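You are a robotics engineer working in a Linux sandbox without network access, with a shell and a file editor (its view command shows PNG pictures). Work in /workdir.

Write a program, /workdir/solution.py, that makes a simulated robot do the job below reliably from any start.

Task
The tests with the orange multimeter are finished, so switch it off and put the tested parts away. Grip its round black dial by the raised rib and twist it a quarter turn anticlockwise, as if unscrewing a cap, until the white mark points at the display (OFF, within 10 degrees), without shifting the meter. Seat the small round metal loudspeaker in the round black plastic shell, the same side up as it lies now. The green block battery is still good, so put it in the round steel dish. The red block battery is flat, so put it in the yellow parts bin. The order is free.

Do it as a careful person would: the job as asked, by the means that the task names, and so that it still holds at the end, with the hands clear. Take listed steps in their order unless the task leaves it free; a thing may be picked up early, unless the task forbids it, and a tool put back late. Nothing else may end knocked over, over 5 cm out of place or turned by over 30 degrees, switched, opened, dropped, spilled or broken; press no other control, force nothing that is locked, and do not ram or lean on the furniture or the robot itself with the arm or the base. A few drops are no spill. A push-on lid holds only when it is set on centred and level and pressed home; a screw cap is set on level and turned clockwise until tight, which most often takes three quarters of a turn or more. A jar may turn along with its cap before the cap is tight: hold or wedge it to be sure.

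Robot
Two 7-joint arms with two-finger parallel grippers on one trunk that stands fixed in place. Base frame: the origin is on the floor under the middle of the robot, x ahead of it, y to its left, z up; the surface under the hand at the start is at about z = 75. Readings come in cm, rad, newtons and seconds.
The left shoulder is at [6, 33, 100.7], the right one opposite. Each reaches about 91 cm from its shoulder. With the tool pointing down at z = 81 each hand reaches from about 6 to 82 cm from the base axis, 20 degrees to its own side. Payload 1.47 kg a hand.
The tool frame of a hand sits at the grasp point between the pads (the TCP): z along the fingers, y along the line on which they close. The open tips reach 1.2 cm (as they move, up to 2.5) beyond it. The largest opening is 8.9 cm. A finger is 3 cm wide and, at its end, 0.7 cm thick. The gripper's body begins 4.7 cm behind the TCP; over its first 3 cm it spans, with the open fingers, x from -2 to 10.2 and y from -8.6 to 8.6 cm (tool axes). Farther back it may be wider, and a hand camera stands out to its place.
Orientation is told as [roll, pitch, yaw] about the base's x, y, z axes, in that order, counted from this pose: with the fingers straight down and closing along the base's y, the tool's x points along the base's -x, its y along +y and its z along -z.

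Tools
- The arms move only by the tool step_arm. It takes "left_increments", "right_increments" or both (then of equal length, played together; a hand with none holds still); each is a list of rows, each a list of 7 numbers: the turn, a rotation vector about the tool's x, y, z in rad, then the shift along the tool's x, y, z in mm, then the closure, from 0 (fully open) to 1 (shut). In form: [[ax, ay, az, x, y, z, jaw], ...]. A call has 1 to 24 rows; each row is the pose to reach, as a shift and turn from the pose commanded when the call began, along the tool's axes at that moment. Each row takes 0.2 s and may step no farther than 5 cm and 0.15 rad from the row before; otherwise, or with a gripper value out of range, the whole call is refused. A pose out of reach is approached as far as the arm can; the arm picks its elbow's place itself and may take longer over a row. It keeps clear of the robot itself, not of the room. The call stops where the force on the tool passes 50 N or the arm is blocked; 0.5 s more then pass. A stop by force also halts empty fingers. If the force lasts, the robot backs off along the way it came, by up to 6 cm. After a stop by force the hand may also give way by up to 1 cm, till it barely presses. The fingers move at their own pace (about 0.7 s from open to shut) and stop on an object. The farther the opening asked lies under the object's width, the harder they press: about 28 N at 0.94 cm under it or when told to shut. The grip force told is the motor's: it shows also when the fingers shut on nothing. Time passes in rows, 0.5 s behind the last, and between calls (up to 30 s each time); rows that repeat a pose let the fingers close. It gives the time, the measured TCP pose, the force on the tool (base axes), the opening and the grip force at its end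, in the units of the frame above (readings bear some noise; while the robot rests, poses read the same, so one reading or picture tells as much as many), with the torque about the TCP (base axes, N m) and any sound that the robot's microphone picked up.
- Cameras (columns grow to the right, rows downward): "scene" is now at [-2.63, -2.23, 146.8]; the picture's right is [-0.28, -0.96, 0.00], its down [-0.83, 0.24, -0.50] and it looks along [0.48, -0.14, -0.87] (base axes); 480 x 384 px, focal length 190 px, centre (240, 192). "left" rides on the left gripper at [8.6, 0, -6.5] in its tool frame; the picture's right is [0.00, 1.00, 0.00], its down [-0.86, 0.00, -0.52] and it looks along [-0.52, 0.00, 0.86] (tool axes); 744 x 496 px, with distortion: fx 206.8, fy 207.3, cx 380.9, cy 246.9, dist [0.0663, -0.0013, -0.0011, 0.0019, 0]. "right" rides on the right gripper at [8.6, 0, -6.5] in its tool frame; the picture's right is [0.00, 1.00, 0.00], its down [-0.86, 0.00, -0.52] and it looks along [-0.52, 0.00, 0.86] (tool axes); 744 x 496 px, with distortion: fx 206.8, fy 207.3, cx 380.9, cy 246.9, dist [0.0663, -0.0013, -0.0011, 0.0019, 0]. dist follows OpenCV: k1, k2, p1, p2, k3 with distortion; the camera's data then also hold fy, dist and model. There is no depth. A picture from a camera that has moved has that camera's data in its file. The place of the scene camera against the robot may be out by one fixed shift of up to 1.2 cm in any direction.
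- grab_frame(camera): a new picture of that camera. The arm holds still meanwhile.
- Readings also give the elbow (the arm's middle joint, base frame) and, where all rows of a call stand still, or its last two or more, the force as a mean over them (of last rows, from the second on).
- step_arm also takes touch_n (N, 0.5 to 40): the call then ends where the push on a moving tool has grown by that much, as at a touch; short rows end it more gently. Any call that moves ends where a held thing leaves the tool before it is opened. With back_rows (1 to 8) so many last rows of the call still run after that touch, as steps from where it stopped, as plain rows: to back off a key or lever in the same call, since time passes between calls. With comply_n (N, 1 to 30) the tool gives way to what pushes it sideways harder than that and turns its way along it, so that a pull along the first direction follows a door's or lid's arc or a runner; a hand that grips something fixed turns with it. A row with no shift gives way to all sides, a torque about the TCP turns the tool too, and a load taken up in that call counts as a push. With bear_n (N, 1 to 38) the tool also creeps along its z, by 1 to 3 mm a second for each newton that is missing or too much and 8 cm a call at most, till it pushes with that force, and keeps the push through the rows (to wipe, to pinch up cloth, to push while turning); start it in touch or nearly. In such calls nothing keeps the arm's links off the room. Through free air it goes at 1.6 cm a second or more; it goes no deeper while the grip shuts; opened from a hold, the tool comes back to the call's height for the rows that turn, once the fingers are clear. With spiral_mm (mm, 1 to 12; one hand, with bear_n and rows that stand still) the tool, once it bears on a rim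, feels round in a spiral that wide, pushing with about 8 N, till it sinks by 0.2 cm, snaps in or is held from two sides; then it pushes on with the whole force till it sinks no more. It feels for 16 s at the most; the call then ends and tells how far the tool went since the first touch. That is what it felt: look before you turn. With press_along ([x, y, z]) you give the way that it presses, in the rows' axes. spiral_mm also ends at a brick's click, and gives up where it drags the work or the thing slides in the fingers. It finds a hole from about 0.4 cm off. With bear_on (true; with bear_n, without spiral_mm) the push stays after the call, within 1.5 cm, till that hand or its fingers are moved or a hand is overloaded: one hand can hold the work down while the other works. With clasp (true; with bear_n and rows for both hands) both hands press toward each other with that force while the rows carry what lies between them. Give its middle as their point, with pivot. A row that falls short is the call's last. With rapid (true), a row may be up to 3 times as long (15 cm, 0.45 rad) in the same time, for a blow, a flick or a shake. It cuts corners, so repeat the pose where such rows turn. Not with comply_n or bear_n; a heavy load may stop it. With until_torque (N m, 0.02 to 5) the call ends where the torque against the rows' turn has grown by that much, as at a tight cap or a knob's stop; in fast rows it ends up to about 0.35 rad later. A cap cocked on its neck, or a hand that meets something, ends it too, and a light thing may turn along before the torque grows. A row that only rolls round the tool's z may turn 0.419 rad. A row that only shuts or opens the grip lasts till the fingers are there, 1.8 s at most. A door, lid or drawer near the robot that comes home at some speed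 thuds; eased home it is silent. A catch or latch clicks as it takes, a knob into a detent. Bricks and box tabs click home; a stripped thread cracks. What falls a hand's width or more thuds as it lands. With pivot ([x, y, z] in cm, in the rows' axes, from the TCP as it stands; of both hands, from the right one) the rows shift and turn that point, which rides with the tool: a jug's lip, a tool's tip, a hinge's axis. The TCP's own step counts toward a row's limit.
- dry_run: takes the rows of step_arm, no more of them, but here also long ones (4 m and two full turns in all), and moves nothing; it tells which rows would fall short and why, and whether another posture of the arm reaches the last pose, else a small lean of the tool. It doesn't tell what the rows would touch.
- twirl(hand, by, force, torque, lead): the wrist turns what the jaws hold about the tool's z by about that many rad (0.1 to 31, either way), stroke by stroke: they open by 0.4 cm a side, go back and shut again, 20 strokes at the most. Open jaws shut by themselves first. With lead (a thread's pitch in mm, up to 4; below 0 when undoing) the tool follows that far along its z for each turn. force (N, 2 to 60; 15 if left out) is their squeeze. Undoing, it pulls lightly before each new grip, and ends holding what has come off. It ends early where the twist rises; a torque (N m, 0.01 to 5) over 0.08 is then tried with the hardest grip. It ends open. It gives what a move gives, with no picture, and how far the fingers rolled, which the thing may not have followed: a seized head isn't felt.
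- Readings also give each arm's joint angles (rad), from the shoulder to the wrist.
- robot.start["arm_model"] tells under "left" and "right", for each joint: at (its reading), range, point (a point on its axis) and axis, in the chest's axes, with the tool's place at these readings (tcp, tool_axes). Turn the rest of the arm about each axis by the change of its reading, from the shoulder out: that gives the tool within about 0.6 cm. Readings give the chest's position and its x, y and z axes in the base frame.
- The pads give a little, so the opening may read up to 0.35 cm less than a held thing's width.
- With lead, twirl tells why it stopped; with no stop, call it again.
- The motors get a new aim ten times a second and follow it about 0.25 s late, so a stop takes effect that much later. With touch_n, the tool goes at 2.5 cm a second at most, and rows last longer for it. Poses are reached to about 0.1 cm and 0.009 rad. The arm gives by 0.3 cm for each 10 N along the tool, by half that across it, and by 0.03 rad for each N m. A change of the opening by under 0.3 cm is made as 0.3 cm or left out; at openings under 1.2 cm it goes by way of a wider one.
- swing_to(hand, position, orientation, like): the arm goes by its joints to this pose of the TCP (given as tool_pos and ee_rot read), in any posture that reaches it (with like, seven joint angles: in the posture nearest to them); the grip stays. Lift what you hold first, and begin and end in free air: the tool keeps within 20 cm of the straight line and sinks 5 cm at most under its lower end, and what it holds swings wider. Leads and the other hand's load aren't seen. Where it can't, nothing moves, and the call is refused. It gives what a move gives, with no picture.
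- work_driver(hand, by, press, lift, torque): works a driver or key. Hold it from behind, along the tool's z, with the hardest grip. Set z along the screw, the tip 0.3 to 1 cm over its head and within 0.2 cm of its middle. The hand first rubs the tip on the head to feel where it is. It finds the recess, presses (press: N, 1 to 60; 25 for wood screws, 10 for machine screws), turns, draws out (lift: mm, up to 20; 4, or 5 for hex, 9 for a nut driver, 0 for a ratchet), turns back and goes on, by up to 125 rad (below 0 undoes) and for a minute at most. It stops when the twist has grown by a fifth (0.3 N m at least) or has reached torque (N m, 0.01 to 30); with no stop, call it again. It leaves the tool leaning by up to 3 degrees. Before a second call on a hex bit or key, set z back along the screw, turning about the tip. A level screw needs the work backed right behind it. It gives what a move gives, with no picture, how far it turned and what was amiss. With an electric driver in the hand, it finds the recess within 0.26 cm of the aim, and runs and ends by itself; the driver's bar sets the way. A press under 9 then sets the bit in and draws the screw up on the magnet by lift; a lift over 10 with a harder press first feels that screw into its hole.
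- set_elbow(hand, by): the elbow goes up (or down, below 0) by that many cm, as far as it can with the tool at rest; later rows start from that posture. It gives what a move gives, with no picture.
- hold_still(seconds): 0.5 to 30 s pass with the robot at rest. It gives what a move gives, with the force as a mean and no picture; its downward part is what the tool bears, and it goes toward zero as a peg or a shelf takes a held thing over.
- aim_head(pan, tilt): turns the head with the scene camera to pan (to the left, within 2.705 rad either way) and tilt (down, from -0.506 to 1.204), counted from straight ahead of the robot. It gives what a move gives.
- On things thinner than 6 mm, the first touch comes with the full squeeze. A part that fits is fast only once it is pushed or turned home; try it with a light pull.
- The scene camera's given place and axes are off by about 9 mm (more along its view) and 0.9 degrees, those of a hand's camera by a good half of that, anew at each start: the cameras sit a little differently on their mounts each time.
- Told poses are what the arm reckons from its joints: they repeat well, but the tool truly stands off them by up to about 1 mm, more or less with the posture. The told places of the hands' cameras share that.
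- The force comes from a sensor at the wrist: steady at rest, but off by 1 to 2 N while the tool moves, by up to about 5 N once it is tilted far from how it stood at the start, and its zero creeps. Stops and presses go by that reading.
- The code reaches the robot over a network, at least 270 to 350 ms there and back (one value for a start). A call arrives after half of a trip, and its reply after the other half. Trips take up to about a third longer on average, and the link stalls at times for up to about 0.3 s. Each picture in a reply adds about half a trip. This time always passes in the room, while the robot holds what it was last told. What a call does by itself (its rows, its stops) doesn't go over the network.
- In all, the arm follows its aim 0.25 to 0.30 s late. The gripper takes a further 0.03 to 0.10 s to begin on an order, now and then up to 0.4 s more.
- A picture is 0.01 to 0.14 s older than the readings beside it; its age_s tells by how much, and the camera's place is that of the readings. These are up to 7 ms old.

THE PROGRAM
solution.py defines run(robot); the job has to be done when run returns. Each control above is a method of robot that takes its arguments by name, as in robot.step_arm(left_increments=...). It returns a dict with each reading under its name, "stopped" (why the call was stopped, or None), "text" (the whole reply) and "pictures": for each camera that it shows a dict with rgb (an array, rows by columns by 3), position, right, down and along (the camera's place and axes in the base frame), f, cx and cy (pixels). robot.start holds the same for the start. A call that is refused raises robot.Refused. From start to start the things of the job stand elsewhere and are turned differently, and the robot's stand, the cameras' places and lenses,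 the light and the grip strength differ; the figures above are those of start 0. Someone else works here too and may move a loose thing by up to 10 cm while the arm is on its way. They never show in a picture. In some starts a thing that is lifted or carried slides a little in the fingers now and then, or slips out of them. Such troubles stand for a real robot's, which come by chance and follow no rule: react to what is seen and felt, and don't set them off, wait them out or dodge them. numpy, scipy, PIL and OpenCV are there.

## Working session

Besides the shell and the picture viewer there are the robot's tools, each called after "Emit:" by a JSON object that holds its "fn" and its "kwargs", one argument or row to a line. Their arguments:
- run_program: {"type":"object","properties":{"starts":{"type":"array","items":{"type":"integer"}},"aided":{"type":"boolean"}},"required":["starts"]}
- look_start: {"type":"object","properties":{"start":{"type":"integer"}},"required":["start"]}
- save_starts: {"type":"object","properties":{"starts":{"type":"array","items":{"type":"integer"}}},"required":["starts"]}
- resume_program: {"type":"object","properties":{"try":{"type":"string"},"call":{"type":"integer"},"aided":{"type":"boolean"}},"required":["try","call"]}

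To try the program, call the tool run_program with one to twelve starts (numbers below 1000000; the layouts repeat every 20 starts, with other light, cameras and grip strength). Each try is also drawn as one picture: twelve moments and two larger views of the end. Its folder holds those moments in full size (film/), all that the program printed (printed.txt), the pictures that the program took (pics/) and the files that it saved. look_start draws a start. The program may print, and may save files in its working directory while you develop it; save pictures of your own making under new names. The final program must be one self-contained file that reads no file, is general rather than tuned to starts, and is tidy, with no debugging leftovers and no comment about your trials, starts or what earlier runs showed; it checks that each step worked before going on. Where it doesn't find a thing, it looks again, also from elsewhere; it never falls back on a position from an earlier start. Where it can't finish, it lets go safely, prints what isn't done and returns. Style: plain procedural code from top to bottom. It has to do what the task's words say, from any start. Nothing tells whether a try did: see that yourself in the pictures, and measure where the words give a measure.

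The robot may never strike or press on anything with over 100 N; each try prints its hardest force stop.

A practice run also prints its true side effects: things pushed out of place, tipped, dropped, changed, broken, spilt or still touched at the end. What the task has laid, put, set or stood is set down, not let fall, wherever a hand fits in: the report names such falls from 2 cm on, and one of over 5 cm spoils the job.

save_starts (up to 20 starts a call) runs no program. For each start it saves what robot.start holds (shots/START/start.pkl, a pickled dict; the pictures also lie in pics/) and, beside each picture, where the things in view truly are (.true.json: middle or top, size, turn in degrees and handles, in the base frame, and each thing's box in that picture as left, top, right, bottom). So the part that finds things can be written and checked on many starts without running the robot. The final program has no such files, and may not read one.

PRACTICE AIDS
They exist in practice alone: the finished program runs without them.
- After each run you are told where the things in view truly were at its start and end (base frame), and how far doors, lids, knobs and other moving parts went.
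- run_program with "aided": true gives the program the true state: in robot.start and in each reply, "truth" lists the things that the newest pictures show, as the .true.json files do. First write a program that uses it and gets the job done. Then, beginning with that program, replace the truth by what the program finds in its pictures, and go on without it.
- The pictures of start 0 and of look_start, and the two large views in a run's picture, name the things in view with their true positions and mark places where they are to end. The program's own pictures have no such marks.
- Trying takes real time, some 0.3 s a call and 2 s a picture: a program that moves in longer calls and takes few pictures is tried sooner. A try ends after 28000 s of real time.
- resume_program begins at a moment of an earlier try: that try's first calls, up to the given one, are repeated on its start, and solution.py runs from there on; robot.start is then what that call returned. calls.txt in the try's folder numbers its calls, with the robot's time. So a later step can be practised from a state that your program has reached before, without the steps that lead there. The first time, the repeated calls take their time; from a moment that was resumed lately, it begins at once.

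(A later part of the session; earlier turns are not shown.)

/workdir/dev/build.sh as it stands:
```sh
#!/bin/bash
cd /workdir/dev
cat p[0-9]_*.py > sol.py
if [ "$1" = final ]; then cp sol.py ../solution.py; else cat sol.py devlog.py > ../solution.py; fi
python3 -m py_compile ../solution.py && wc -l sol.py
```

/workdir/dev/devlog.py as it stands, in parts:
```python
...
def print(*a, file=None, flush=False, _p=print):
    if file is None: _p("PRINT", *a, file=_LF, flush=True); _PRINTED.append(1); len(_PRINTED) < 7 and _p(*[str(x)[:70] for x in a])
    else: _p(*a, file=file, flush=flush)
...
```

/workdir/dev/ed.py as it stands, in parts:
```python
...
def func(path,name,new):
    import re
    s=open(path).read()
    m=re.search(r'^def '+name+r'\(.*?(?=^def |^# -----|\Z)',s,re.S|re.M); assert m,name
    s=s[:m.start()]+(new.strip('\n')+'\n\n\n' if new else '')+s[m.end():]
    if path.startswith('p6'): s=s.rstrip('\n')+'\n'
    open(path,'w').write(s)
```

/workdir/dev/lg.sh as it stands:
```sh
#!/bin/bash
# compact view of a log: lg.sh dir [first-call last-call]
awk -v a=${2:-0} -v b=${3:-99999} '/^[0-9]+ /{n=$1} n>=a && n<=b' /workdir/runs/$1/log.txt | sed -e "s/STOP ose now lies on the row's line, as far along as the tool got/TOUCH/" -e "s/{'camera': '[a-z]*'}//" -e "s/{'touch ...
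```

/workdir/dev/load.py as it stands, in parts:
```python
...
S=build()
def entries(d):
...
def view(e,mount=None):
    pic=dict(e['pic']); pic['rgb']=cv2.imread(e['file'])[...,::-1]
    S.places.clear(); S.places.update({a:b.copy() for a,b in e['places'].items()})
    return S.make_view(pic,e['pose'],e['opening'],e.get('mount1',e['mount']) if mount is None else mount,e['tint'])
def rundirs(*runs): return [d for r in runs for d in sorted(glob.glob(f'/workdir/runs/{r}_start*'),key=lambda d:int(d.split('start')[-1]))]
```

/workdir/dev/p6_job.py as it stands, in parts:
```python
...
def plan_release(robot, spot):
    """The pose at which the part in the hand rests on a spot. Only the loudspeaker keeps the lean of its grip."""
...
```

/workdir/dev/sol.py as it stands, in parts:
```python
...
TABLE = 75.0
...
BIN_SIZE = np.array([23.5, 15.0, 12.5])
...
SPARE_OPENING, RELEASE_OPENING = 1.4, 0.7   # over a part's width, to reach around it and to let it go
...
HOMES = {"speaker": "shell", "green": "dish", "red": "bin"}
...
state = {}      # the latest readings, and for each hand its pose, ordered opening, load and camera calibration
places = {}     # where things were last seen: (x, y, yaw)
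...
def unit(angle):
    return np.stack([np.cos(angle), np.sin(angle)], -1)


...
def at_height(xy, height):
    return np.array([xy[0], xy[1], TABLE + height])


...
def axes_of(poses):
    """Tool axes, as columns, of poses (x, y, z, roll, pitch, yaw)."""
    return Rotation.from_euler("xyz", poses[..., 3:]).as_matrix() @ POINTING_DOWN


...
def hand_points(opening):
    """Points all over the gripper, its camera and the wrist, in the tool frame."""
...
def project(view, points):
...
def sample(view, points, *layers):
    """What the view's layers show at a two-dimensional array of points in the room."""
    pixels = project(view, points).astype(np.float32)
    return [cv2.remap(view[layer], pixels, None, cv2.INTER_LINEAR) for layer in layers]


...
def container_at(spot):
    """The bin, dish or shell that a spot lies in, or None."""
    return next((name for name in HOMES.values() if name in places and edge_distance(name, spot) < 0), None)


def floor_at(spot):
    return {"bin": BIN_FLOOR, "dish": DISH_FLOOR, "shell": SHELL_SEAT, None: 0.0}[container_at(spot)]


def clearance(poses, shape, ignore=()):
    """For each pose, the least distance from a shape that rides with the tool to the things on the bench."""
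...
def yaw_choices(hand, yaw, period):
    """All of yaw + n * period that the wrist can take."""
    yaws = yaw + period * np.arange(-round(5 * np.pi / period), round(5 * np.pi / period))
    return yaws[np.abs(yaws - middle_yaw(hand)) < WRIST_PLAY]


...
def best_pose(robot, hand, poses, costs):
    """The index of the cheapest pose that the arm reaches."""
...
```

```bash
cd /workdir/dev && W=200 ./lg.sh 010_start15 55 130
```

```text
56 t 110.6 r 6  [60.17,-36.19,93.92] [-0.005,-0.005,-1.834] op 8.89 F [0.0,-0.5,0.3] E118 
57 grab_frame 
   SIGHT speaker 1 [61.99,-29.29,0.0] err [-0.11,-0.09] 
   SIGHT shell 1 None
   AT_HOME speaker False
   GRIP speaker [61.99,-29.29,78.19,0.0,0.0,4.45] 2.7
59 t 114.2 r 1  [60.2,-36.09,93.95] [-0.005,-0.005,-1.834] op 4.08 F [0.1,-0.7,0.1] E118 
60 t 115.5 r 2  [61.95,-29.35,94.03] [0.004,-0.006,-1.836] op 4.08 F [-0.1,-0.6,-0.2] E118 
61 t 120.4 r 20 T4 [62.0,-29.17,84.14] [0.0,0.012,-1.827] op 4.08 F [-0.1,-0.3,0.2] E115 
62 grab_frame 
   SIGHT speaker 1 [62.01,-29.24,0.0] err [-0.09,-0.04] 
63 t 123.3 r 8 T4 [62.01,-29.3,80.22] [0.001,0.002,-1.835] op 4.08 F [0.0,-0.6,0.3] E113 
64 t 126.4 r 11 T2.5 [61.98,-29.31,78.18] [0.002,-0.007,-1.836] op 4.08 F [-0.1,-0.4,0.1] E112 
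65 t 127.7 r 1  [61.98,-29.31,78.23] [0.003,-0.005,-1.836] op 2.65 F [-0.2,-0.7,1.2] E112  speaker=[62.0,-29.1,76.0,177.0,0]
66 t 128.9 r 2  [61.98,-29.3,81.2] [0.002,-0.005,-1.836] op 2.65 F [0.2,-0.4,-0.7] E113  speaker=[62.0,-29.1,78.9,177.0,0]
   PLAN_RELEASE [55.91,-9.123,79.138,0.0,-0.005,4.447]
69 t 130.7 r 1  [61.98,-29.38,82.49] [0.003,-0.007,-1.836] op 2.65 F [0.2,-0.6,-0.1] E114  speaker=[62.0,-29.2,80.2,177.0,0]
70 t 133.0 r 7  [53.99,-15.88,84.09] [-0.007,0.0,-1.829] op 2.65 F [-0.1,-0.6,-0.5] E117  speaker=[54.0,-15.7,81.8,178.0,1]
71 grab_frame 
   SIGHT shell 1 [55.93,-9.07,0.0] err [-0.07,-0.07] 
   PLAN_RELEASE [55.927,-9.101,79.138,0.0,-0.005,4.454]
73 t 135.3 r 3  [55.97,-9.08,82.45] [0.002,-0.005,-1.833] op 2.65 F [0.3,-0.2,-0.3] E115  speaker=[56.0,-8.9,80.2,178.0,0]
74 t 136.6 r 2 T4 [55.91,-9.09,81.6] [0.0,-0.004,-1.833] op 2.65 F [-0.1,-0.1,-0.2] E114  speaker=[56.0,-8.9,79.4,178.0,0]
75 grab_frame  speaker=[55.9,-8.9,79.4,178.0,0]
76 t 142.0 r 22 T2.5 [55.97,-9.06,79.14] [0.002,-0.003,-1.824] op 2.65 F [-0.4,-0.5,0.3] E114 TOUCH speaker=[56.0,-8.9,76.9,178.0,0] shell=[56.0,-8.9,75.8,-90.0,0]
77 t 143.3 r 1  [55.97,-9.16,79.13] [0.002,-0.003,-1.824] op 3.41 F [-0.2,-0.3,-0.3] E114  speaker=[56.0,-8.9,76.8,178.0,0]
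78 t 146.1 r 10  [55.98,-9.13,94.02] [0.002,-0.003,-1.824] op 3.41 F [0.0,-0.6,-0.1] E119 
80 t 148.6 r 2  [54.17,-15.85,94.01] [0.002,-0.003,-1.822] op 3.41 F [-0.2,-0.4,-0.2] E120 
81 grab_frame 
   SIGHT speaker 1 [55.92,-8.97,0.0] err [-0.08,-0.07] 
   SIGHT shell 1 [55.9,-9.03,0.0] err [-0.1,-0.13] 
   SIGHT speaker 1 [55.92,-8.97,0.0] err [-0.08,-0.07] 
   AT_HOME speaker True
83 t 152.0 r 8  [33.56,-37.23,93.97] [0.002,0.0,-1.822] op 3.41 F [-0.2,0.0,0.0] E111 
84 grab_frame 
   SIGHT green 1 [35.39,-30.45,0.43] err [-0.21,-0.15] 0.8
   SIGHT dish 1 None
   AT_HOME green False
   GRIP green [35.39,-30.45,77.85,0.0,0.0,3.57] 2.6
86 t 155.8 r 1  [33.61,-37.44,93.98] [-0.002,0.0,-1.824] op 4.0 F [-0.2,-0.3,-0.3] E111 
87 t 158.1 r 7  [35.41,-30.44,93.99] [0.0,-0.002,-2.707] op 4.0 F [0.0,-0.1,0.1] E119 
88 t 163.2 r 21 T4 [35.33,-30.43,83.86] [0.0,-0.004,-2.707] op 4.0 F [0.2,-0.8,0.0] E121 
89 grab_frame 
   SIGHT green 1 [34.8,-30.79,0.42] err [-0.8,-0.49] 0.3
90 t 166.7 r 9 T4 [35.42,-30.43,79.79] [-0.002,0.002,-2.712] op 4.0 F [0.0,-0.4,0.0] E122 
91 t 169.6 r 10 T2.5 [35.45,-30.43,77.89] [-0.002,0.002,-2.712] op 4.0 F [-0.2,-0.3,-0.1] E122 
92 t 171.0 r 1  [35.44,-30.42,77.9] [-0.002,0.002,-2.712] op 2.6 F [0.0,-0.6,0.0] E122  green=[35.6,-30.3,75.9,25.0,0]
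93 t 172.2 r 2  [35.41,-30.38,81.0] [-0.002,0.004,-2.712] op 2.6 F [-0.2,-0.5,-0.3] E122  green=[35.6,-30.3,79.0,25.0,0]
   PLAN_RELEASE [40.648,-15.967,79.307,0.0,0.0,3.571]
96 t 174.0 r 1  [35.48,-30.39,82.43] [-0.002,0.002,-2.712] op 2.6 F [0.1,-0.5,-0.6] E121  green=[35.6,-30.3,80.4,25.0,0]
97 t 176.1 r 6  [35.4,-18.31,89.0] [0.0,0.004,-2.712] op 2.6 F [0.2,-0.7,-0.8] E124  green=[35.6,-18.2,86.9,25.0,0]
98 grab_frame 
   SIGHT dish 1 [40.8,-16.2,0.0] err [0.0,-0.3] 
   PLAN_RELEASE [40.848,-16.167,79.307,0.0,0.0,3.571]
100 t 178.6 r 4  [40.95,-16.23,82.47] [0.0,0.004,-2.712] op 2.6 F [0.1,-0.3,-0.5] E127  green=[41.1,-16.1,80.4,25.0,0]
101 t 179.7 r 1  [40.8,-16.22,82.52] [0.003,-0.008,-2.714] op 2.6 F [-0.3,-0.6,-0.7] E127  green=[40.9,-16.1,80.5,25.0,1]
102 t 180.9 r 2 T4 [40.92,-16.12,81.78] [0.0,0.002,-2.712] op 2.6 F [0.0,-0.4,-0.5] E127  green=[41.1,-16.0,79.7,25.0,0]
103 t 182.0 r 1  [40.77,-16.1,81.79] [0.0,0.002,-2.712] op 2.6 F [-0.1,-0.3,-0.5] E127  green=[41.0,-16.0,79.7,25.0,0]
104 t 183.0 r 1  [40.84,-16.2,81.86] [0.0,0.002,-2.712] op 2.6 F [0.0,-0.5,-0.5] E127  green=[41.0,-16.1,79.8,25.0,0]
105 t 187.8 r 22 T2.5 [40.84,-16.21,79.32] [-0.002,0.002,-2.712] op 2.6 F [-0.2,-0.4,0.3] E126 TOUCH green=[41.0,-16.1,77.3,25.0,0]
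106 t 189.0 r 1  [40.84,-16.21,79.32] [-0.002,0.002,-2.712] op 3.28 F [-0.1,-0.4,-0.1] E126  green=[41.0,-16.1,77.2,25.0,0]
107 t 191.8 r 10  [40.9,-16.13,93.95] [-0.002,0.003,-2.712] op 3.28 F [-0.2,-0.7,-0.5] E126 
109 t 193.4 r 2  [34.33,-19.22,94.07] [0.0,-0.002,-2.714] op 3.28 F [-0.5,-0.5,-0.2] E123 
110 grab_frame 
   SIGHT green 1 [40.75,-16.2,0.42] err [-0.25,-0.1] -0.7
   SIGHT dish 1 [40.55,-16.2,0.0] err [-0.25,-0.3] 
   AT_HOME green True
112 t 197.2 r 5  [39.94,-35.59,94.01] [0.0,-0.007,-2.713] op 3.28 F [0.1,-0.4,-0.3] E119 
113 grab_frame 
   SIGHT red 1 [45.49,-32.22,-0.61] err [-0.01,-0.22] -2.1
115 t 200.5 r 7  [50.23,-52.28,100.98] [0.0,0.005,-1.82] op 3.28 F [-0.1,-0.9,-0.3] E116 
116 grab_frame 
   SIGHT bin 1 [51.63,-46.82,2.89] err [-0.27,-0.12] 0.4
   AT_HOME red False
   GRIP red [45.69,-31.94,77.64,0.0,-0.23,4.1] 4.8
118 t 203.9 r 1  [50.24,-52.33,101.06] [0.002,0.003,-1.822] op 6.19 F [-0.2,-0.6,-0.3] E116 
119 t 206.0 r 6  [45.71,-31.9,93.88] [0.005,-0.23,-2.187] op 6.19 F [0.1,-0.5,-0.3] E121 
120 t 207.0 r 1  [45.7,-31.91,94.04] [-0.009,-0.223,-2.182] op 6.19 F [-0.1,-0.5,-0.1] E121 
121 t 212.1 r 21 T4 [45.7,-32.08,83.65] [0.003,-0.229,-2.183] op 6.19 F [-0.4,-0.4,-0.2] E119 
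122 grab_frame 
   SIGHT red 1 [45.58,-32.09,-0.56] err [0.08,-0.09] 0.9
123 t 215.4 r 9 T4 [45.73,-31.84,79.63] [0.003,-0.227,-2.183] op 6.19 F [-0.1,-0.6,-0.1] E118 
124 t 216.5 r 1  [45.71,-31.97,79.63] [0.003,-0.227,-2.183] op 6.19 F [-0.2,-0.7,-0.1] E118 
125 t 219.3 r 10 T2.5 [45.68,-31.95,77.66] [0.003,-0.227,-2.183] op 6.19 F [0.3,-0.5,-0.2] E117 
126 t 221.1 r 1  [45.68,-31.96,77.68] [-0.009,-0.224,-2.182] op 4.81 F [-0.2,-0.5,-0.2] E117  red=[45.6,-32.1,75.9,145.0,0]
127 t 222.4 r 2  [45.65,-31.95,80.67] [-0.007,-0.224,-2.182] op 4.81 F [0.1,-0.6,-0.5] E118  red=[45.5,-32.1,78.9,145.0,0]
128 t 223.7 r 2  [45.64,-31.97,82.51] [-0.009,-0.224,-2.182] op 4.81 F [-0.1,-0.3,-0.7] E119  red=[45.5,-32.1,80.7,145.0,0]
129 t 225.6 r 5  [45.62,-31.83,93.99] [0.005,-0.005,-2.182] op 4.81 F [0.0,-0.3,-0.8] E119  red=[45.7,-31.7,92.2,145.0,12]
130 grab_frame  red=[45.8,-31.7,92.2,145.0,13]
   FREE_SPOT [50.15,-28.35]
   PLAN_RELEASE [49.971,-28.571,77.994,0.0,0.0,4.101]
```

```bash
cd /workdir/dev && cat > slides.py <<'EOF'
import sys,pickle,numpy as np,glob
from scipy.spatial.transform import Rotation as R
PD=np.diag([-1.,1,-1])
for r in sys.argv[1:]:
  for d in sorted(glob.glob(f'/workdir/runs/{r}_start*'),key=lambda d:int(d.split('start')[-1])):
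    A=pickle.load(open(d+'/arm.pkl','rb'))
    out=[];cur=None;prev={}
    for n,p,rot,el,j,load,tr,op,t in A:
        if load and load in tr:
            ax=R.from_euler('xyz',rot).as_matrix()@PD
            rel=(np.array(tr[load][:3])-p)@ax
            if cur is None or cur[0]!=load: cur=[load,n,rel,0,n]; out.append(cur)
            e=np.linalg.norm(rel-cur[2])
            if e>cur[3]: cur[3]=e;cur[4]=n
        else: cur=None
        for k,v in tr.items():
            if k in prev and k!=load and np.linalg.norm(np.array(v[:2])-prev[k][:2])>0.45: out.append(['MOVED '+k,n,None,np.linalg.norm(np.array(v[:2])-prev[k][:2]),n])
        prev=tr
    E=np.array([a[3] for a in A])
    print(d.split('/')[-1],' '.join(f'{o[0]}@{o[4]}:{o[3]:.2f}' for o in out),'| elbow min z %.0f'%E[:,2].min())
EOF
python3 slides.py 008 009 010
```

```text
Traceback (most recent call last):
  File "/workdir/dev/slides.py", line 6, in <module>
    A=pickle.load(open(d+'/arm.pkl','rb'))
                  ~~~~^^^^^^^^^^^^^^^^^^^
FileNotFoundError: [Errno 2] No such file or directory: '/workdir/runs/008_start0/arm.pkl'
```

```bash
cd /workdir/dev && python3 slides.py 009 010; ls ../runs/010_start2 ../runs/010_start2/pics | head -60; head -c 600 ../runs/010_start2/calls.txt
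```

```text
009_start0 speaker@624:0.11 green@655:0.09 red@693:0.25 red@715:0.59 | elbow min z 102
009_start2  | elbow min z 108
009_start4  | elbow min z 109
009_start8 speaker@193:0.11 green@242:0.25 red@269:0.11 | elbow min z 99
009_start12  | elbow min z 109
010_start2 speaker@84:0.20 green@111:0.38 red@140:0.10 | elbow min z 123
010_start4 speaker@72:0.12 green@103:0.25 red@136:0.19 | elbow min z 110
010_start6 speaker@74:0.10 green@110:0.82 red@136:0.13 | elbow min z 111
010_start10 speaker@79:0.08 green@108:0.61 red@138:0.33 | elbow min z 114
010_start12 speaker@77:0.23 green@107:0.85 red@138:1.54 | elbow min z 103
010_start15 speaker@74:0.13 green@106:0.13 red@138:0.77 red@153:0.13 | elbow min z 111
../runs/010_start2:
arm.pkl
calls.txt
film
film.png
log.txt
pics
printed.txt
solution.py
views.pkl

../runs/010_start2/pics:
000_left.json
000_left.png
000_right.json
000_right.png
000_scene.json
000_scene.png
002_left.json
002_left.png
005_left.json
005_left.png
007_left.json
007_left.png
010_left.json
010_left.png
014_left.json
014_left.png
021_left.json
021_left.png
035_left.json
035_left.png
039_right.json
039_right.png
042_right.json
042_right.png
044_right.json
044_right.png
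047_right.json
047_right.png
049_right.json
049_right.png
052_right.json
052_right.png
054_right.json
054_right.png
058_right.json
058_right.png
063_right.json
063_right.png
067_right.json
067_right.png
070_right.json
070_right.png
077_right.json
077_right.png
092_right.json
092_right.png
101_right.json
101_right.png
1 2.4 s step_arm
2 2.7 s grab_frame
3 6.2 s step_arm
4 6.6 s grab_frame
5 9.9 s step_arm
6 10.3 s grab_frame
7 13.6 s step_arm
8 13.9 s grab_frame
9 15.6 s dry_run
10 20.3 s step_arm
11 20.7 s grab_frame
12 22.6 s step_arm
13 23.9 s step_arm
14 25.0 s step_arm
15 29.3 s step_arm
16 30.4 s step_arm
17 30.8 s grab_frame
18 33.5 s step_arm
19 36.5 s step_arm
20 37.7 s step_arm
21 39.0 s step_arm
22 44.7 s step_arm
23 46.4 s step_arm
24 49.1 s step_arm
25 49.4 s dry_run
26 50.5 s step_arm
27 53.0 s step_arm
28 53.4 s grab_frame
29 56.3 s step_arm
30 57.9 s step_arm
31 58.3 s grab_frame
32 61.4 s s
```

```bash
cd /workdir/dev && W=190 ./lg.sh 010_start12 118 145; W=190 ./lg.sh 010_start6 104 112
```

```text
119 t 203.4 r 1  [47.44,-44.73,100.99] [0.0,0.002,-1.576] op 4.0 F [0.2,0.0,0.1] E128 
120 t 206.7 r 7  [44.23,-26.45,93.99] [0.002,-0.436,-2.361] op 4.0 F [0.0,0.2,0.2] E130 
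121 t 207.8 r 1  [44.09,-26.33,93.98] [0.002,-0.436,-2.361] op 4.0 F [0.1,0.2,0.2] E130 
122 t 208.8 r 1  [44.21,-26.24,93.98] [0.002,-0.436,-2.361] op 4.0 F [-0.1,0.1,0.1] E130 
123 t 209.9 r 1  [44.19,-26.35,94.09] [0.002,-0.436,-2.361] op 4.0 F [-0.2,0.1,0.2] E130 
124 t 214.7 r 20 T4 [44.12,-26.32,84.09] [-0.005,-0.442,-2.367] op 4.0 F [0.1,0.0,0.5] E128 
125 grab_frame 
   SIGHT red 1 [43.51,-26.92,0.79] err [0.21,0.38] 0.0
126 t 217.9 r 8 T4 [44.17,-26.33,80.1] [-0.004,-0.431,-2.358] op 4.0 F [-0.1,0.1,0.2] E127 
127 t 220.8 r 10 T2.5 [44.19,-26.31,78.17] [0.003,-0.436,-2.362] op 4.0 F [0.1,0.2,0.0] E126 
128 t 222.0 r 1  [44.2,-26.3,78.19] [0.003,-0.436,-2.362] op 2.59 F [0.1,0.5,0.3] E126  red=[43.2,-27.2,75.9,45.0,0]
129 t 223.4 r 2  [44.17,-26.31,81.16] [0.001,-0.436,-2.36] op 2.59 F [0.1,0.0,-0.2] E127  red=[43.2,-27.2,78.8,45.0,0]
131 t 226.3 r 8  [44.16,-26.28,92.53] [0.003,-0.436,-2.36] op 2.59 F [-0.1,-0.1,-0.3] E129  red=[43.2,-27.2,90.2,45.0,0]
132 t 229.0 r 9  [47.53,-44.6,100.99] [0.002,-0.002,-1.572] op 2.59 F [0.2,0.6,-0.2] E128  red=[47.7,-44.8,98.0,90.0,28]
133 grab_frame 
   SIGHT bin 1 [47.48,-39.0,3.14] err [-0.52,-0.0] 0.2
   PLAN_RELEASE [44.88,-39.009,79.998,0.0,0.0,3.145]
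135 t 233.4 r 13  [44.83,-39.06,83.54] [0.002,-0.001,-3.136] op 2.59 F [-0.1,0.0,-0.2] E130  red=[44.6,-38.9,80.5,1.0,32]
136 t 234.9 r 3 T4 [44.87,-38.94,82.5] [0.002,-0.001,-3.136] op 2.59 F [0.0,-0.1,-0.4] E130  red=[44.7,-38.8,79.5,1.0,32]
137 t 239.0 r 22 T2.5 [44.93,-39.0,80.39] [-0.007,-0.002,3.14] op 2.59 F [-0.2,0.0,0.2] E130 TOUCH red=[44.7,-38.9,77.4,0.0,32] bin=[48.0,-39.0,81.3,-90.0,0]
138 t 240.3 r 1  [44.93,-39.0,80.39] [-0.007,-0.002,3.14] op 3.26 F [-0.2,-0.1,0.3] E130  red=[44.4,-38.8,76.2,1.0,0]
139 t 243.3 r 10  [44.86,-38.99,93.99] [-0.005,-0.002,3.14] op 3.26 F [-0.4,-0.4,0.2] E129 
141 t 244.9 r 2  [37.69,-38.98,93.99] [0.003,0.0,3.138] op 3.26 F [-0.3,0.0,0.0] E127 
142 grab_frame 
   SIGHT red 1 [44.18,-38.78,-0.02] err [-0.22,0.02] -1.9
144 t 249.4 r 13  [47.48,-33.25,101.04] [0.001,0.0,1.574] op 3.26 F [0.1,0.2,0.3] E130 
145 grab_frame 
   SIGHT bin 1 [47.38,-38.94,3.14] err [-0.62,0.06] -0.0
   AT_HOME red True
104 t 183.7 r 1  [42.88,-34.81,82.52] [0.0,-0.332,-2.376] op 2.6 F [0.1,0.3,-0.2] E120  green=[42.4,-35.3,80.3,44.0,0]
105 t 186.4 r 8  [31.51,-21.48,88.96] [0.002,0.0,-2.376] op 2.6 F [0.0,0.4,-0.4] E118  green=[31.6,-21.5,86.6,44.0,19]
106 grab_frame  green=[31.6,-21.4,86.6,44.0,19]
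   SIGHT dish 1 [35.8,-17.8,0.0] err [0.2,-0.1] 
   PLAN_RELEASE [35.551,-18.036,80.295,0.0,0.0,3.907]
108 t 189.2 r 4  [35.57,-18.04,82.75] [0.002,-0.002,-2.376] op 2.6 F [-0.1,0.3,-0.2] E121  green=[35.6,-18.0,80.4,44.0,19]
109 t 193.9 r 22 T2.5 [35.52,-17.98,80.3] [0.002,-0.004,-2.375] op 2.6 F [0.1,0.3,0.3] E122 TOUCH green=[35.6,-17.9,78.0,44.0,19] dish=[35.6,-17.7,76.4,177.0,0]
110 t 195.2 r 1  [35.53,-17.96,80.31] [0.0,0.0,-2.375] op 3.28 F [0.1,0.3,0.1] E122  green=[35.5,-18.0,77.2,44.0,0]
111 t 198.1 r 10  [35.61,-18.05,94.01] [0.0,0.002,-2.375] op 3.28 F [0.0,0.2,-0.3] E121 
```

```bash
cd /workdir/dev && grep -h "SIGHT bin 1" ../runs/010_*/log.txt | cut -c1-90 && cat > tb4.py <<'EOF'
from load import *
import itertools
ims=[]
for d in ['/workdir/runs/010_start12','/workdir/runs/010_start15']:
  for e in entries(d):
    if any(s[0]=='bin' and s[1]==1 for s in e['sights']):
        v=view(e); t=e['truth']['bin']; p=[s for s in e['sights'] if s[0]=='bin'][0][4]
        im=cv2.imread(e['file']); im=cv2.resize(im,None,fx=2,fy=2,interpolation=cv2.INTER_CUBIC)
        for pose,col in (([t[0],t[1],np.radians(t[3]-90)],(0,200,0)),(p,(255,0,0))):
            C=np.array([[*(np.array(pose[:2])+a*S.BIN_SIZE[0]/2*S.unit(pose[2])+b*S.BIN_SIZE[1]/2*S.unit(pose[2]+np.pi/2)),75+h] for a in(-1,1) for b in (-1,1) for h in (0,12.5)])
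            for i,j in itertools.combinations(range(8),2):
                if bin(i^j).count('1')==1:
                    cv2.polylines(im,[np.int32((S.project(v,np.linspace(C[i],C[j],12))+.5)*2*16-8)],False,col,1,cv2.LINE_AA,4)
        ims.append(im[150:750,380:1140])
cv2.imwrite('a.png',np.vstack([np.hstack(ims[0:2]),np.hstack([ims[2],ims[3]])]))
EOF
python3 tb4.py
```

```text
   SIGHT bin 1 [53.52, -46.54, 0.07] err [-0.08, -0.04] -0.3
   SIGHT bin 1 [53.49, -46.64, 6.36] err [-0.11, -0.14] 0.4
   SIGHT bin 1 [53.48, -46.62, 0.07] err [-0.12, -0.12] 0.3
   SIGHT bin 1 [53.5, -46.6, 6.36] err [-0.1, -0.1] 0.3
   SIGHT bin 1 [47.48, -39.11, 3.14] err [-0.52, -0.11] -0.1
   SIGHT bin 1 [47.56, -39.06, 3.14] err [-0.44, -0.06] 0.1
   SIGHT bin 1 [47.48, -39.0, 3.14] err [-0.52, -0.0] 0.2
   SIGHT bin 1 [47.38, -38.94, 3.14] err [-0.62, 0.06] -0.0
   SIGHT bin 1 [47.44, -39.07, 3.14] err [-0.56, -0.07] -0.0
   SIGHT bin 1 [51.67, -46.83, 2.89] err [-0.23, -0.13] 0.6
   SIGHT bin 1 [51.62, -46.83, 2.89] err [-0.28, -0.13] 0.4
   SIGHT bin 1 [51.63, -46.82, 2.89] err [-0.27, -0.12] 0.4
   SIGHT bin 1 [51.6, -46.82, 2.89] err [-0.3, -0.12] 0.6
   SIGHT bin 1 [51.64, -46.82, 2.89] err [-0.26, -0.12] 0.3
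   SIGHT bin 1 [51.65, -46.82, 2.89] err [-0.25, -0.12] 0.4
   SIGHT bin 1 [42.84, -48.95, 3.14] err [-0.16, 0.05] 0.1
   SIGHT bin 1 [42.83, -49.0, 3.14] err [-0.17, 0.0] 0.1
   SIGHT bin 1 [42.73, -48.97, 3.14] err [-0.27, 0.03] -0.1
   SIGHT bin 1 [42.77, -48.84, 3.15] err [-0.23, 0.16] 0.5
   SIGHT bin 1 [47.8, -39.14, 3.15] err [-0.2, -0.14] 0.6
   SIGHT bin 1 [47.8, -39.15, 3.15] err [-0.2, -0.15] 0.3
   SIGHT bin 1 [47.83, -39.09, 3.14] err [-0.17, -0.09] 0.0
   SIGHT bin 1 [47.73, -39.19, 3.15] err [-0.27, -0.19] 0.4
   SIGHT bin 1 [47.75, -39.18, 3.15] err [-0.25, -0.18] 0.2
   SIGHT bin 1 [44.83, -48.23, 6.32] err [0.03, 0.07] 0.2
   SIGHT bin 1 [44.89, -48.14, 0.04] err [0.09, 0.16] 0.2
   SIGHT bin 1 [44.86, -48.17, 0.03] err [0.06, 0.13] -0.1
   SIGHT bin 1 [44.89, -48.24, 0.05] err [0.09, 0.06] 0.7
```

View /workdir/dev/a.png

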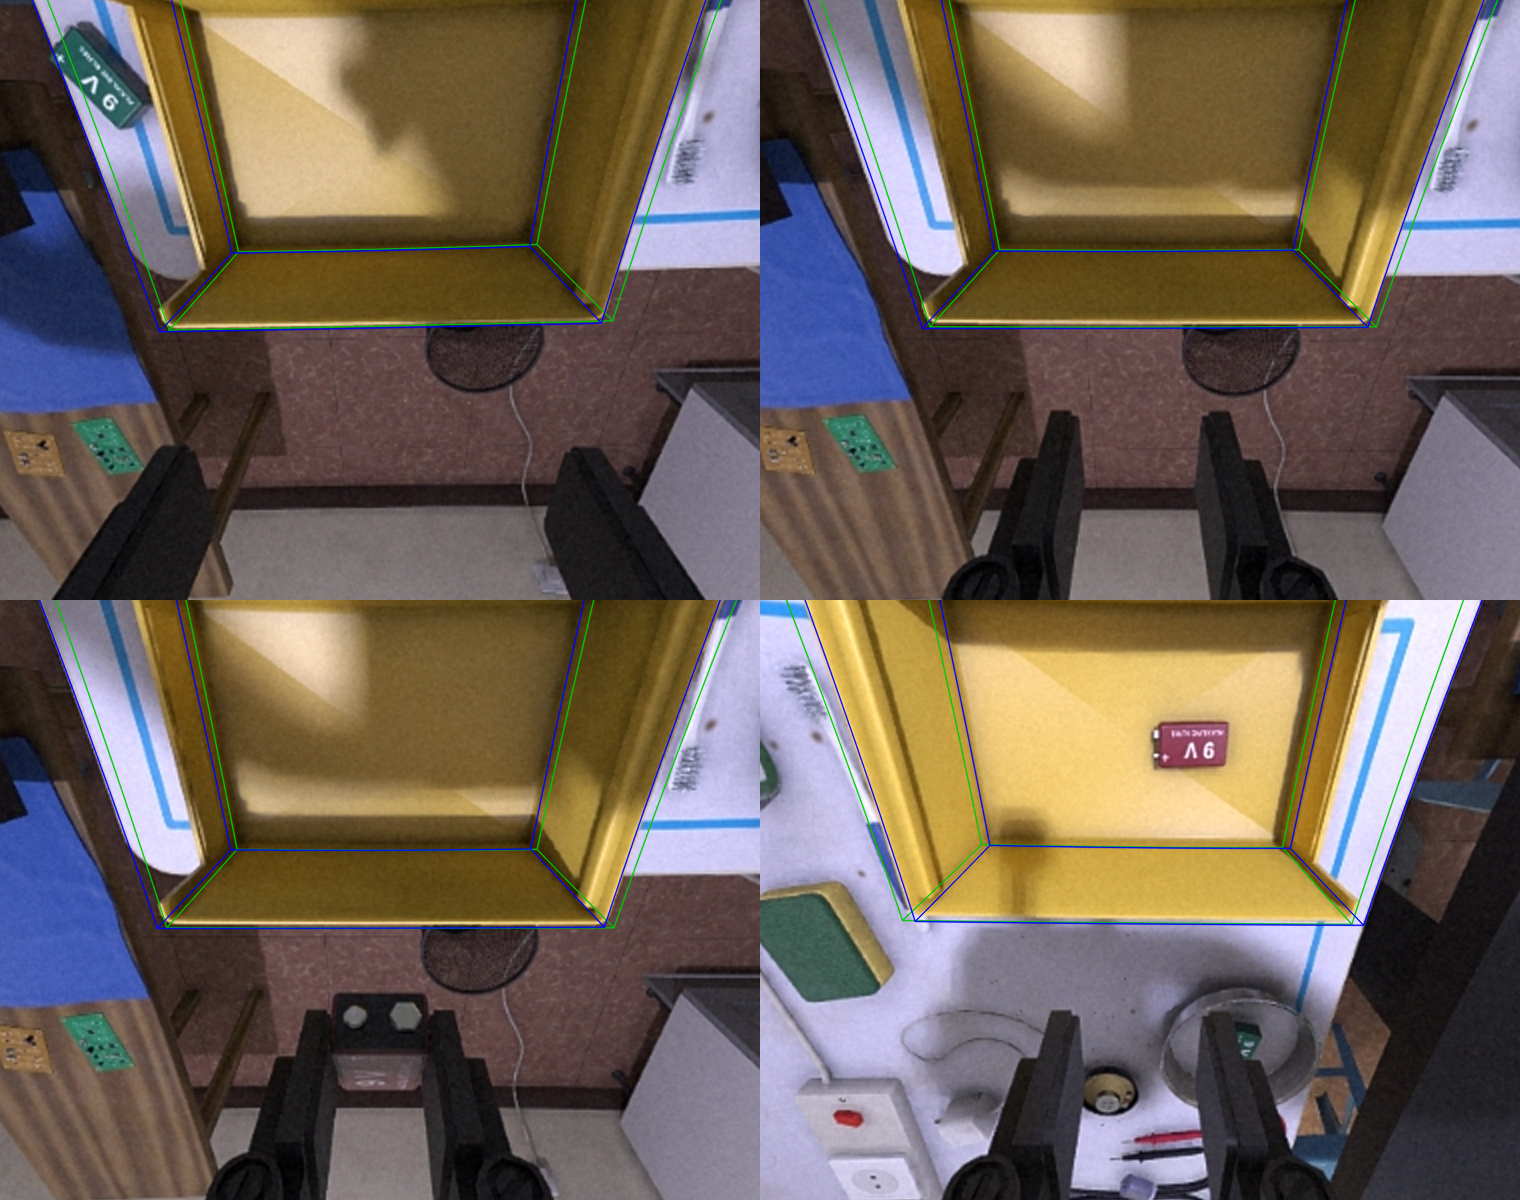

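```bash
cd /workdir/dev && python3 - <<'EOF'
import json,glob,collections
sz=collections.defaultdict(set)
for f in glob.glob('/workdir/shots/*/pics/*.true.json')+glob.glob('/workdir/shots/*/*.true.json'):
    d=json.load(open(f)); d=d if isinstance(d,list) else d.get('things',d)
    for t in d:
        if any(k in t['name'] for k in ('bin','scrap','dish','speaker','nine','multimeter')): sz[t['name']].add(str(t.get('size')))
for k,v in sz.items(): print(k,v)
EOF
cat > tb5.py <<'EOF'
from load import *
for d in rundirs('009','010'):
  out=[]
  for e in entries(d):
    if any(s[0]=='bin' and s[1]==1 for s in e['sights']) and len(out)<3:
        v=view(e); t=e['truth']['bin']; p=[s for s in e['sights'] if s[0]=='bin'][0][4]
        if p is None: continue
        yaw=np.radians(t[3]-90); u=S.unit(yaw); w=S.unit(yaw+np.pi/2); c=np.array(t[:2])
        def edge(a,b,h,span):
            r=np.arange(span-2,span+2,0.02)
            P=np.array([[S.at_height(c+a*x+b*y,h) for x in r] for y in np.linspace(-4,4,9)])
            y=S.sample(v,P,'yellow')[0].mean(0)
            return r[np.where(y>S.BIN_YELLOW)[0].max()] if (y>S.BIN_YELLOW).any() else np.nan
        out.append('back %.2f L %.2f R %.2f front %.2f'%(edge(-u,w,12.5,11.75),edge(w,u,12.5,7.5),edge(-w,u,12.5,7.5),edge(u,w,6.8,11.75)))
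  print(d[-11:],' | '.join(out), np.round(e['mount'][:3],2))
EOF
python3 tb5.py
```

```text
multimeter dial {'None'}
spare loudspeaker {'[5.7, 5.7, 1.9]'}
round speaker shell {'[6.9, 6.6, 1.6]'}
green nine volt battery {'[4.8, 2.6, 1.7]'}
screw dish {'[9.4, 9.4]'}
red nine volt battery {'[4.8, 2.6, 1.7]'}
scrap box {'[13.6, 22.1]'}
parts bin {'[15.0, 23.5, 12.5]'}
steel parts dish {'[15.0, 14.6, 4.2]'}
/009_start0 back 11.79 L 7.40 R 7.46 front 11.43 | back 11.73 L 7.50 R 7.48 front 11.43 | back 11.77 L 7.54 R 7.46 front 11.41 [-0.29  0.1  -0.05]
/009_start2  [0.   0.12 0.04]
/009_start4  [0.19 0.18 0.53]
/009_start8 back 11.45 L 7.72 R 7.24 front 11.55 | back 11.57 L 7.60 R 7.28 front 11.53 | back 11.57 L 7.64 R 7.10 front 11.49 [0.28 0.27 0.6 ]
009_start12  [ 0.03 -0.39  0.42]
/010_start2 back 11.57 L 7.38 R 7.56 front 11.43 | back 11.57 L 7.40 R 7.54 front 11.43 | back 11.57 L 7.28 R 7.50 front 11.49 [-0.02  0.16  0.01]
/010_start4 back 11.53 L 7.58 R 7.34 front 11.63 | back 11.53 L 7.62 R 7.34 front 11.59 | back 11.59 L 7.52 R 7.30 front 11.53 [0.17 0.17 0.52]
/010_start6 back 11.73 L 7.54 R 7.28 front 11.63 | back 11.67 L 7.52 R 7.28 front 11.67 | back 11.69 L 7.52 R 7.30 front 11.67 [0.22 0.39 0.6 ]
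010_start10 back 11.81 L 7.38 R 7.62 front 11.39 | back 11.81 L 7.34 R 7.54 front 11.47 | back 11.85 L 7.36 R 7.52 front 11.43 [-0.64 -0.14  1.37]
010_start12 back 11.23 L 7.52 R 7.34 front 11.79 | back 11.29 L 7.40 R 7.44 front 11.67 | back 11.27 L 7.40 R 7.44 front 11.67 [ 0.01 -0.48  0.37]
010_start15 back 11.51 L 7.52 R 7.30 front 11.59 | back 11.53 L 7.50 R 7.32 front 11.57 | back 11.51 L 7.56 R 7.30 front 11.61 [ 0.   -0.25  0.42]
```

```bash
cd /workdir/dev && cat ed.py && cat tplan.py && python3 - <<'EOF'
from ed import *
func('p6_job.py','plan_release','''def plan_release(robot, spot):
    """The pose at which the part in the hand rests on a spot, as level as the room there allows."""
    hand, name, within = "right", state["right"]["load"], container_at(spot)
    if within == "bin":
        yaws, shifts = yaw_choices(hand, places["bin"][2], np.pi), [-1.5, 0.5, 2.5, 4.5]
    else:
        yaws, shifts = yaw_choices(hand, state[hand]["pose"][5], np.pi / 12), [0]
    lean = state["grip"][3:5]
    poses = np.array([[*(spot + shift * unit(yaw)), 0, *(share * lean), yaw]
                      for share in ([1] if name == "speaker" else [1, 0.6, 0.3, 0]) for yaw in yaws for shift in shifts])
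    foot = state["underside"] @ axes_of(poses).transpose(0, 2, 1)
    if within != "bin":
        poses[:, :2] -= foot[..., :2].mean(1)
    poses[:, 2] = TABLE + floor_at(spot) - foot[..., 2].min(1)
    shape = hand_points(state["reply"][hand + "_opening"] + RELEASE_OPENING)
    room = clearance(poses, np.concatenate([shape - [1.2, 0, 0], shape + [1.2, 0, 0]]), [name, "shell" if within == "shell" else None])
    costs = 2 * np.linalg.norm(poses[:, 3:5] - lean, axis=1) + 0.03 * np.linalg.norm(poses[:, :2] - spot, axis=1)
    return poses[best_pose(robot, hand, poses, np.where(room > 0.1, costs - 3 * np.minimum(room, 1.0), np.inf))]
''')
EOF
cat > trel.py <<'EOF'
from load import *
class Rb:
    def dry_run(self,**k): return {'text':'every row is in reach'}
for d in rundirs('009','010'):
    for e in entries(d):
        if e['load'] and any(s[0]==S.HOMES[e['load']] for s in e['sights']):
            S.places.clear(); S.places.update(e['places'])
            S.state.update(right=dict(pose=e['pose'],load=e['load'],wrist_sense=1,opening=0),reply={'right_opening':e['opening'],'right_joint angles':[0]*7},grip=e['grip'],underside=e['underside'])
            spot=S.places[S.HOMES[e['load']]][:2]
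            p=S.plan_release(Rb(),spot)
            if np.abs(e['grip'][3:5]).max()>0.05 or e['load']=='red': print(d[-11:],e['load'],np.round(e['grip'][3:5],2),np.round(p[3:5],2),np.round(p[:2]-spot,1),'room %.2f'%S.clearance(p[None],S.hand_points(e['opening']+.7),[e['load']])[0])
EOF
python3 trel.py
```

```text
def rep(path,*pairs):
    s=open(path).read()
    for a,b in zip(pairs[::2],pairs[1::2]):
        assert s.count(a)==1,(path,s.count(a),a[:80])
        s=s.replace(a,b)
    open(path,'w').write(s)
def func(path,name,new):
    import re
    s=open(path).read()
    m=re.search(r'^def '+name+r'\(.*?(?=^def |^# -----|\Z)',s,re.S|re.M); assert m,name
    s=s[:m.start()]+(new.strip('\n')+'\n\n\n' if new else '')+s[m.end():]
    if path.startswith('p6'): s=s.rstrip('\n')+'\n'
    open(path,'w').write(s)
from load import *
import time
S.reachable=lambda *a:True
for s in range(20):
    t=T[str(s)]; S.places.clear()
    for n in 'speaker','shell','dish': S.places[n]=np.array([*t[n][:2],0])
    for n in 'red','green': S.places[n]=np.array([*t[n][:2],np.radians(t[n][2])])
    S.places['bin']=np.array([*t['bin'][:2],np.radians(t['bin'][2]-90)])
    S.places['bottle']=np.array([75.9+t['dial'][0]-34.5,-38+t['dial'][1]-30,0])
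    S.state.update(tried=[],right=dict(pose=np.array([45,-20,94,0,0,2.6]),wrist_sense=-1,load=None),reply={'right_joint angles':[0]*7})
    out=[]
    for n in S.HOMES:
        try:
            g,w=S.plan_grip(None,n)
            room=S.clearance(g[None],S.hand_points(w+1.4),[n])[0]
            out.append(f'{n} w{w} rpy{np.degrees(g[3:]).round().astype(int)} room{room:.1f}')
        except S.Trouble as e: out.append(n+' FAIL')
        S.places[n][:2]=S.places[S.HOMES[n]][:2]
    print(s,' | '.join(out))
/009_start0 red [ 0. -0.] [ 0. -0.] [0.5 0. ] room 0.40
/009_start8 speaker [ 0.   -0.23] [ 0.   -0.23] [0.  0.4] room 0.30
/009_start8 red [0. 0.] [0. 0.] [ 0.5 -0. ] room 0.41
/010_start2 green [-0.   -0.23] [-0.   -0.07] [0.2 0.3] room 1.62
/010_start2 red [0. 0.] [0. 0.] [0.5 0. ] room 0.41
/010_start4 green [ 0.   -0.12] [ 0.   -0.12] [0.  0.1] room 1.60
/010_start4 red [0.1 0. ] [0. 0.] [0.5 0. ] room 0.37
/010_start6 green [ 0.   -0.33] [ 0.   -0.33] [0.5 0.5] room 2.28
/010_start6 red [ 0. -0.] [ 0. -0.] [-0.5 -0. ] room 0.41
010_start10 green [ 0.   -0.22] [ 0.   -0.22] [0.3 0.3] room 2.54
010_start10 red [-0.    0.12] [-0.    0.12] [0.5 0. ] room 0.40
010_start12 green [-0.01 -0.33] [-0.01 -0.33] [-0.1  1.4] room 1.84
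010_start12 red [ 0.   -0.44] [ 0.   -0.44] [-4.5 -0. ] room 0.40
010_start15 red [-0. -0.] [-0. -0.] [ 0.5 -0.1] room 0.41
```

```bash
cd /workdir/dev && ./build.sh
```

```text
1042 sol.py
```

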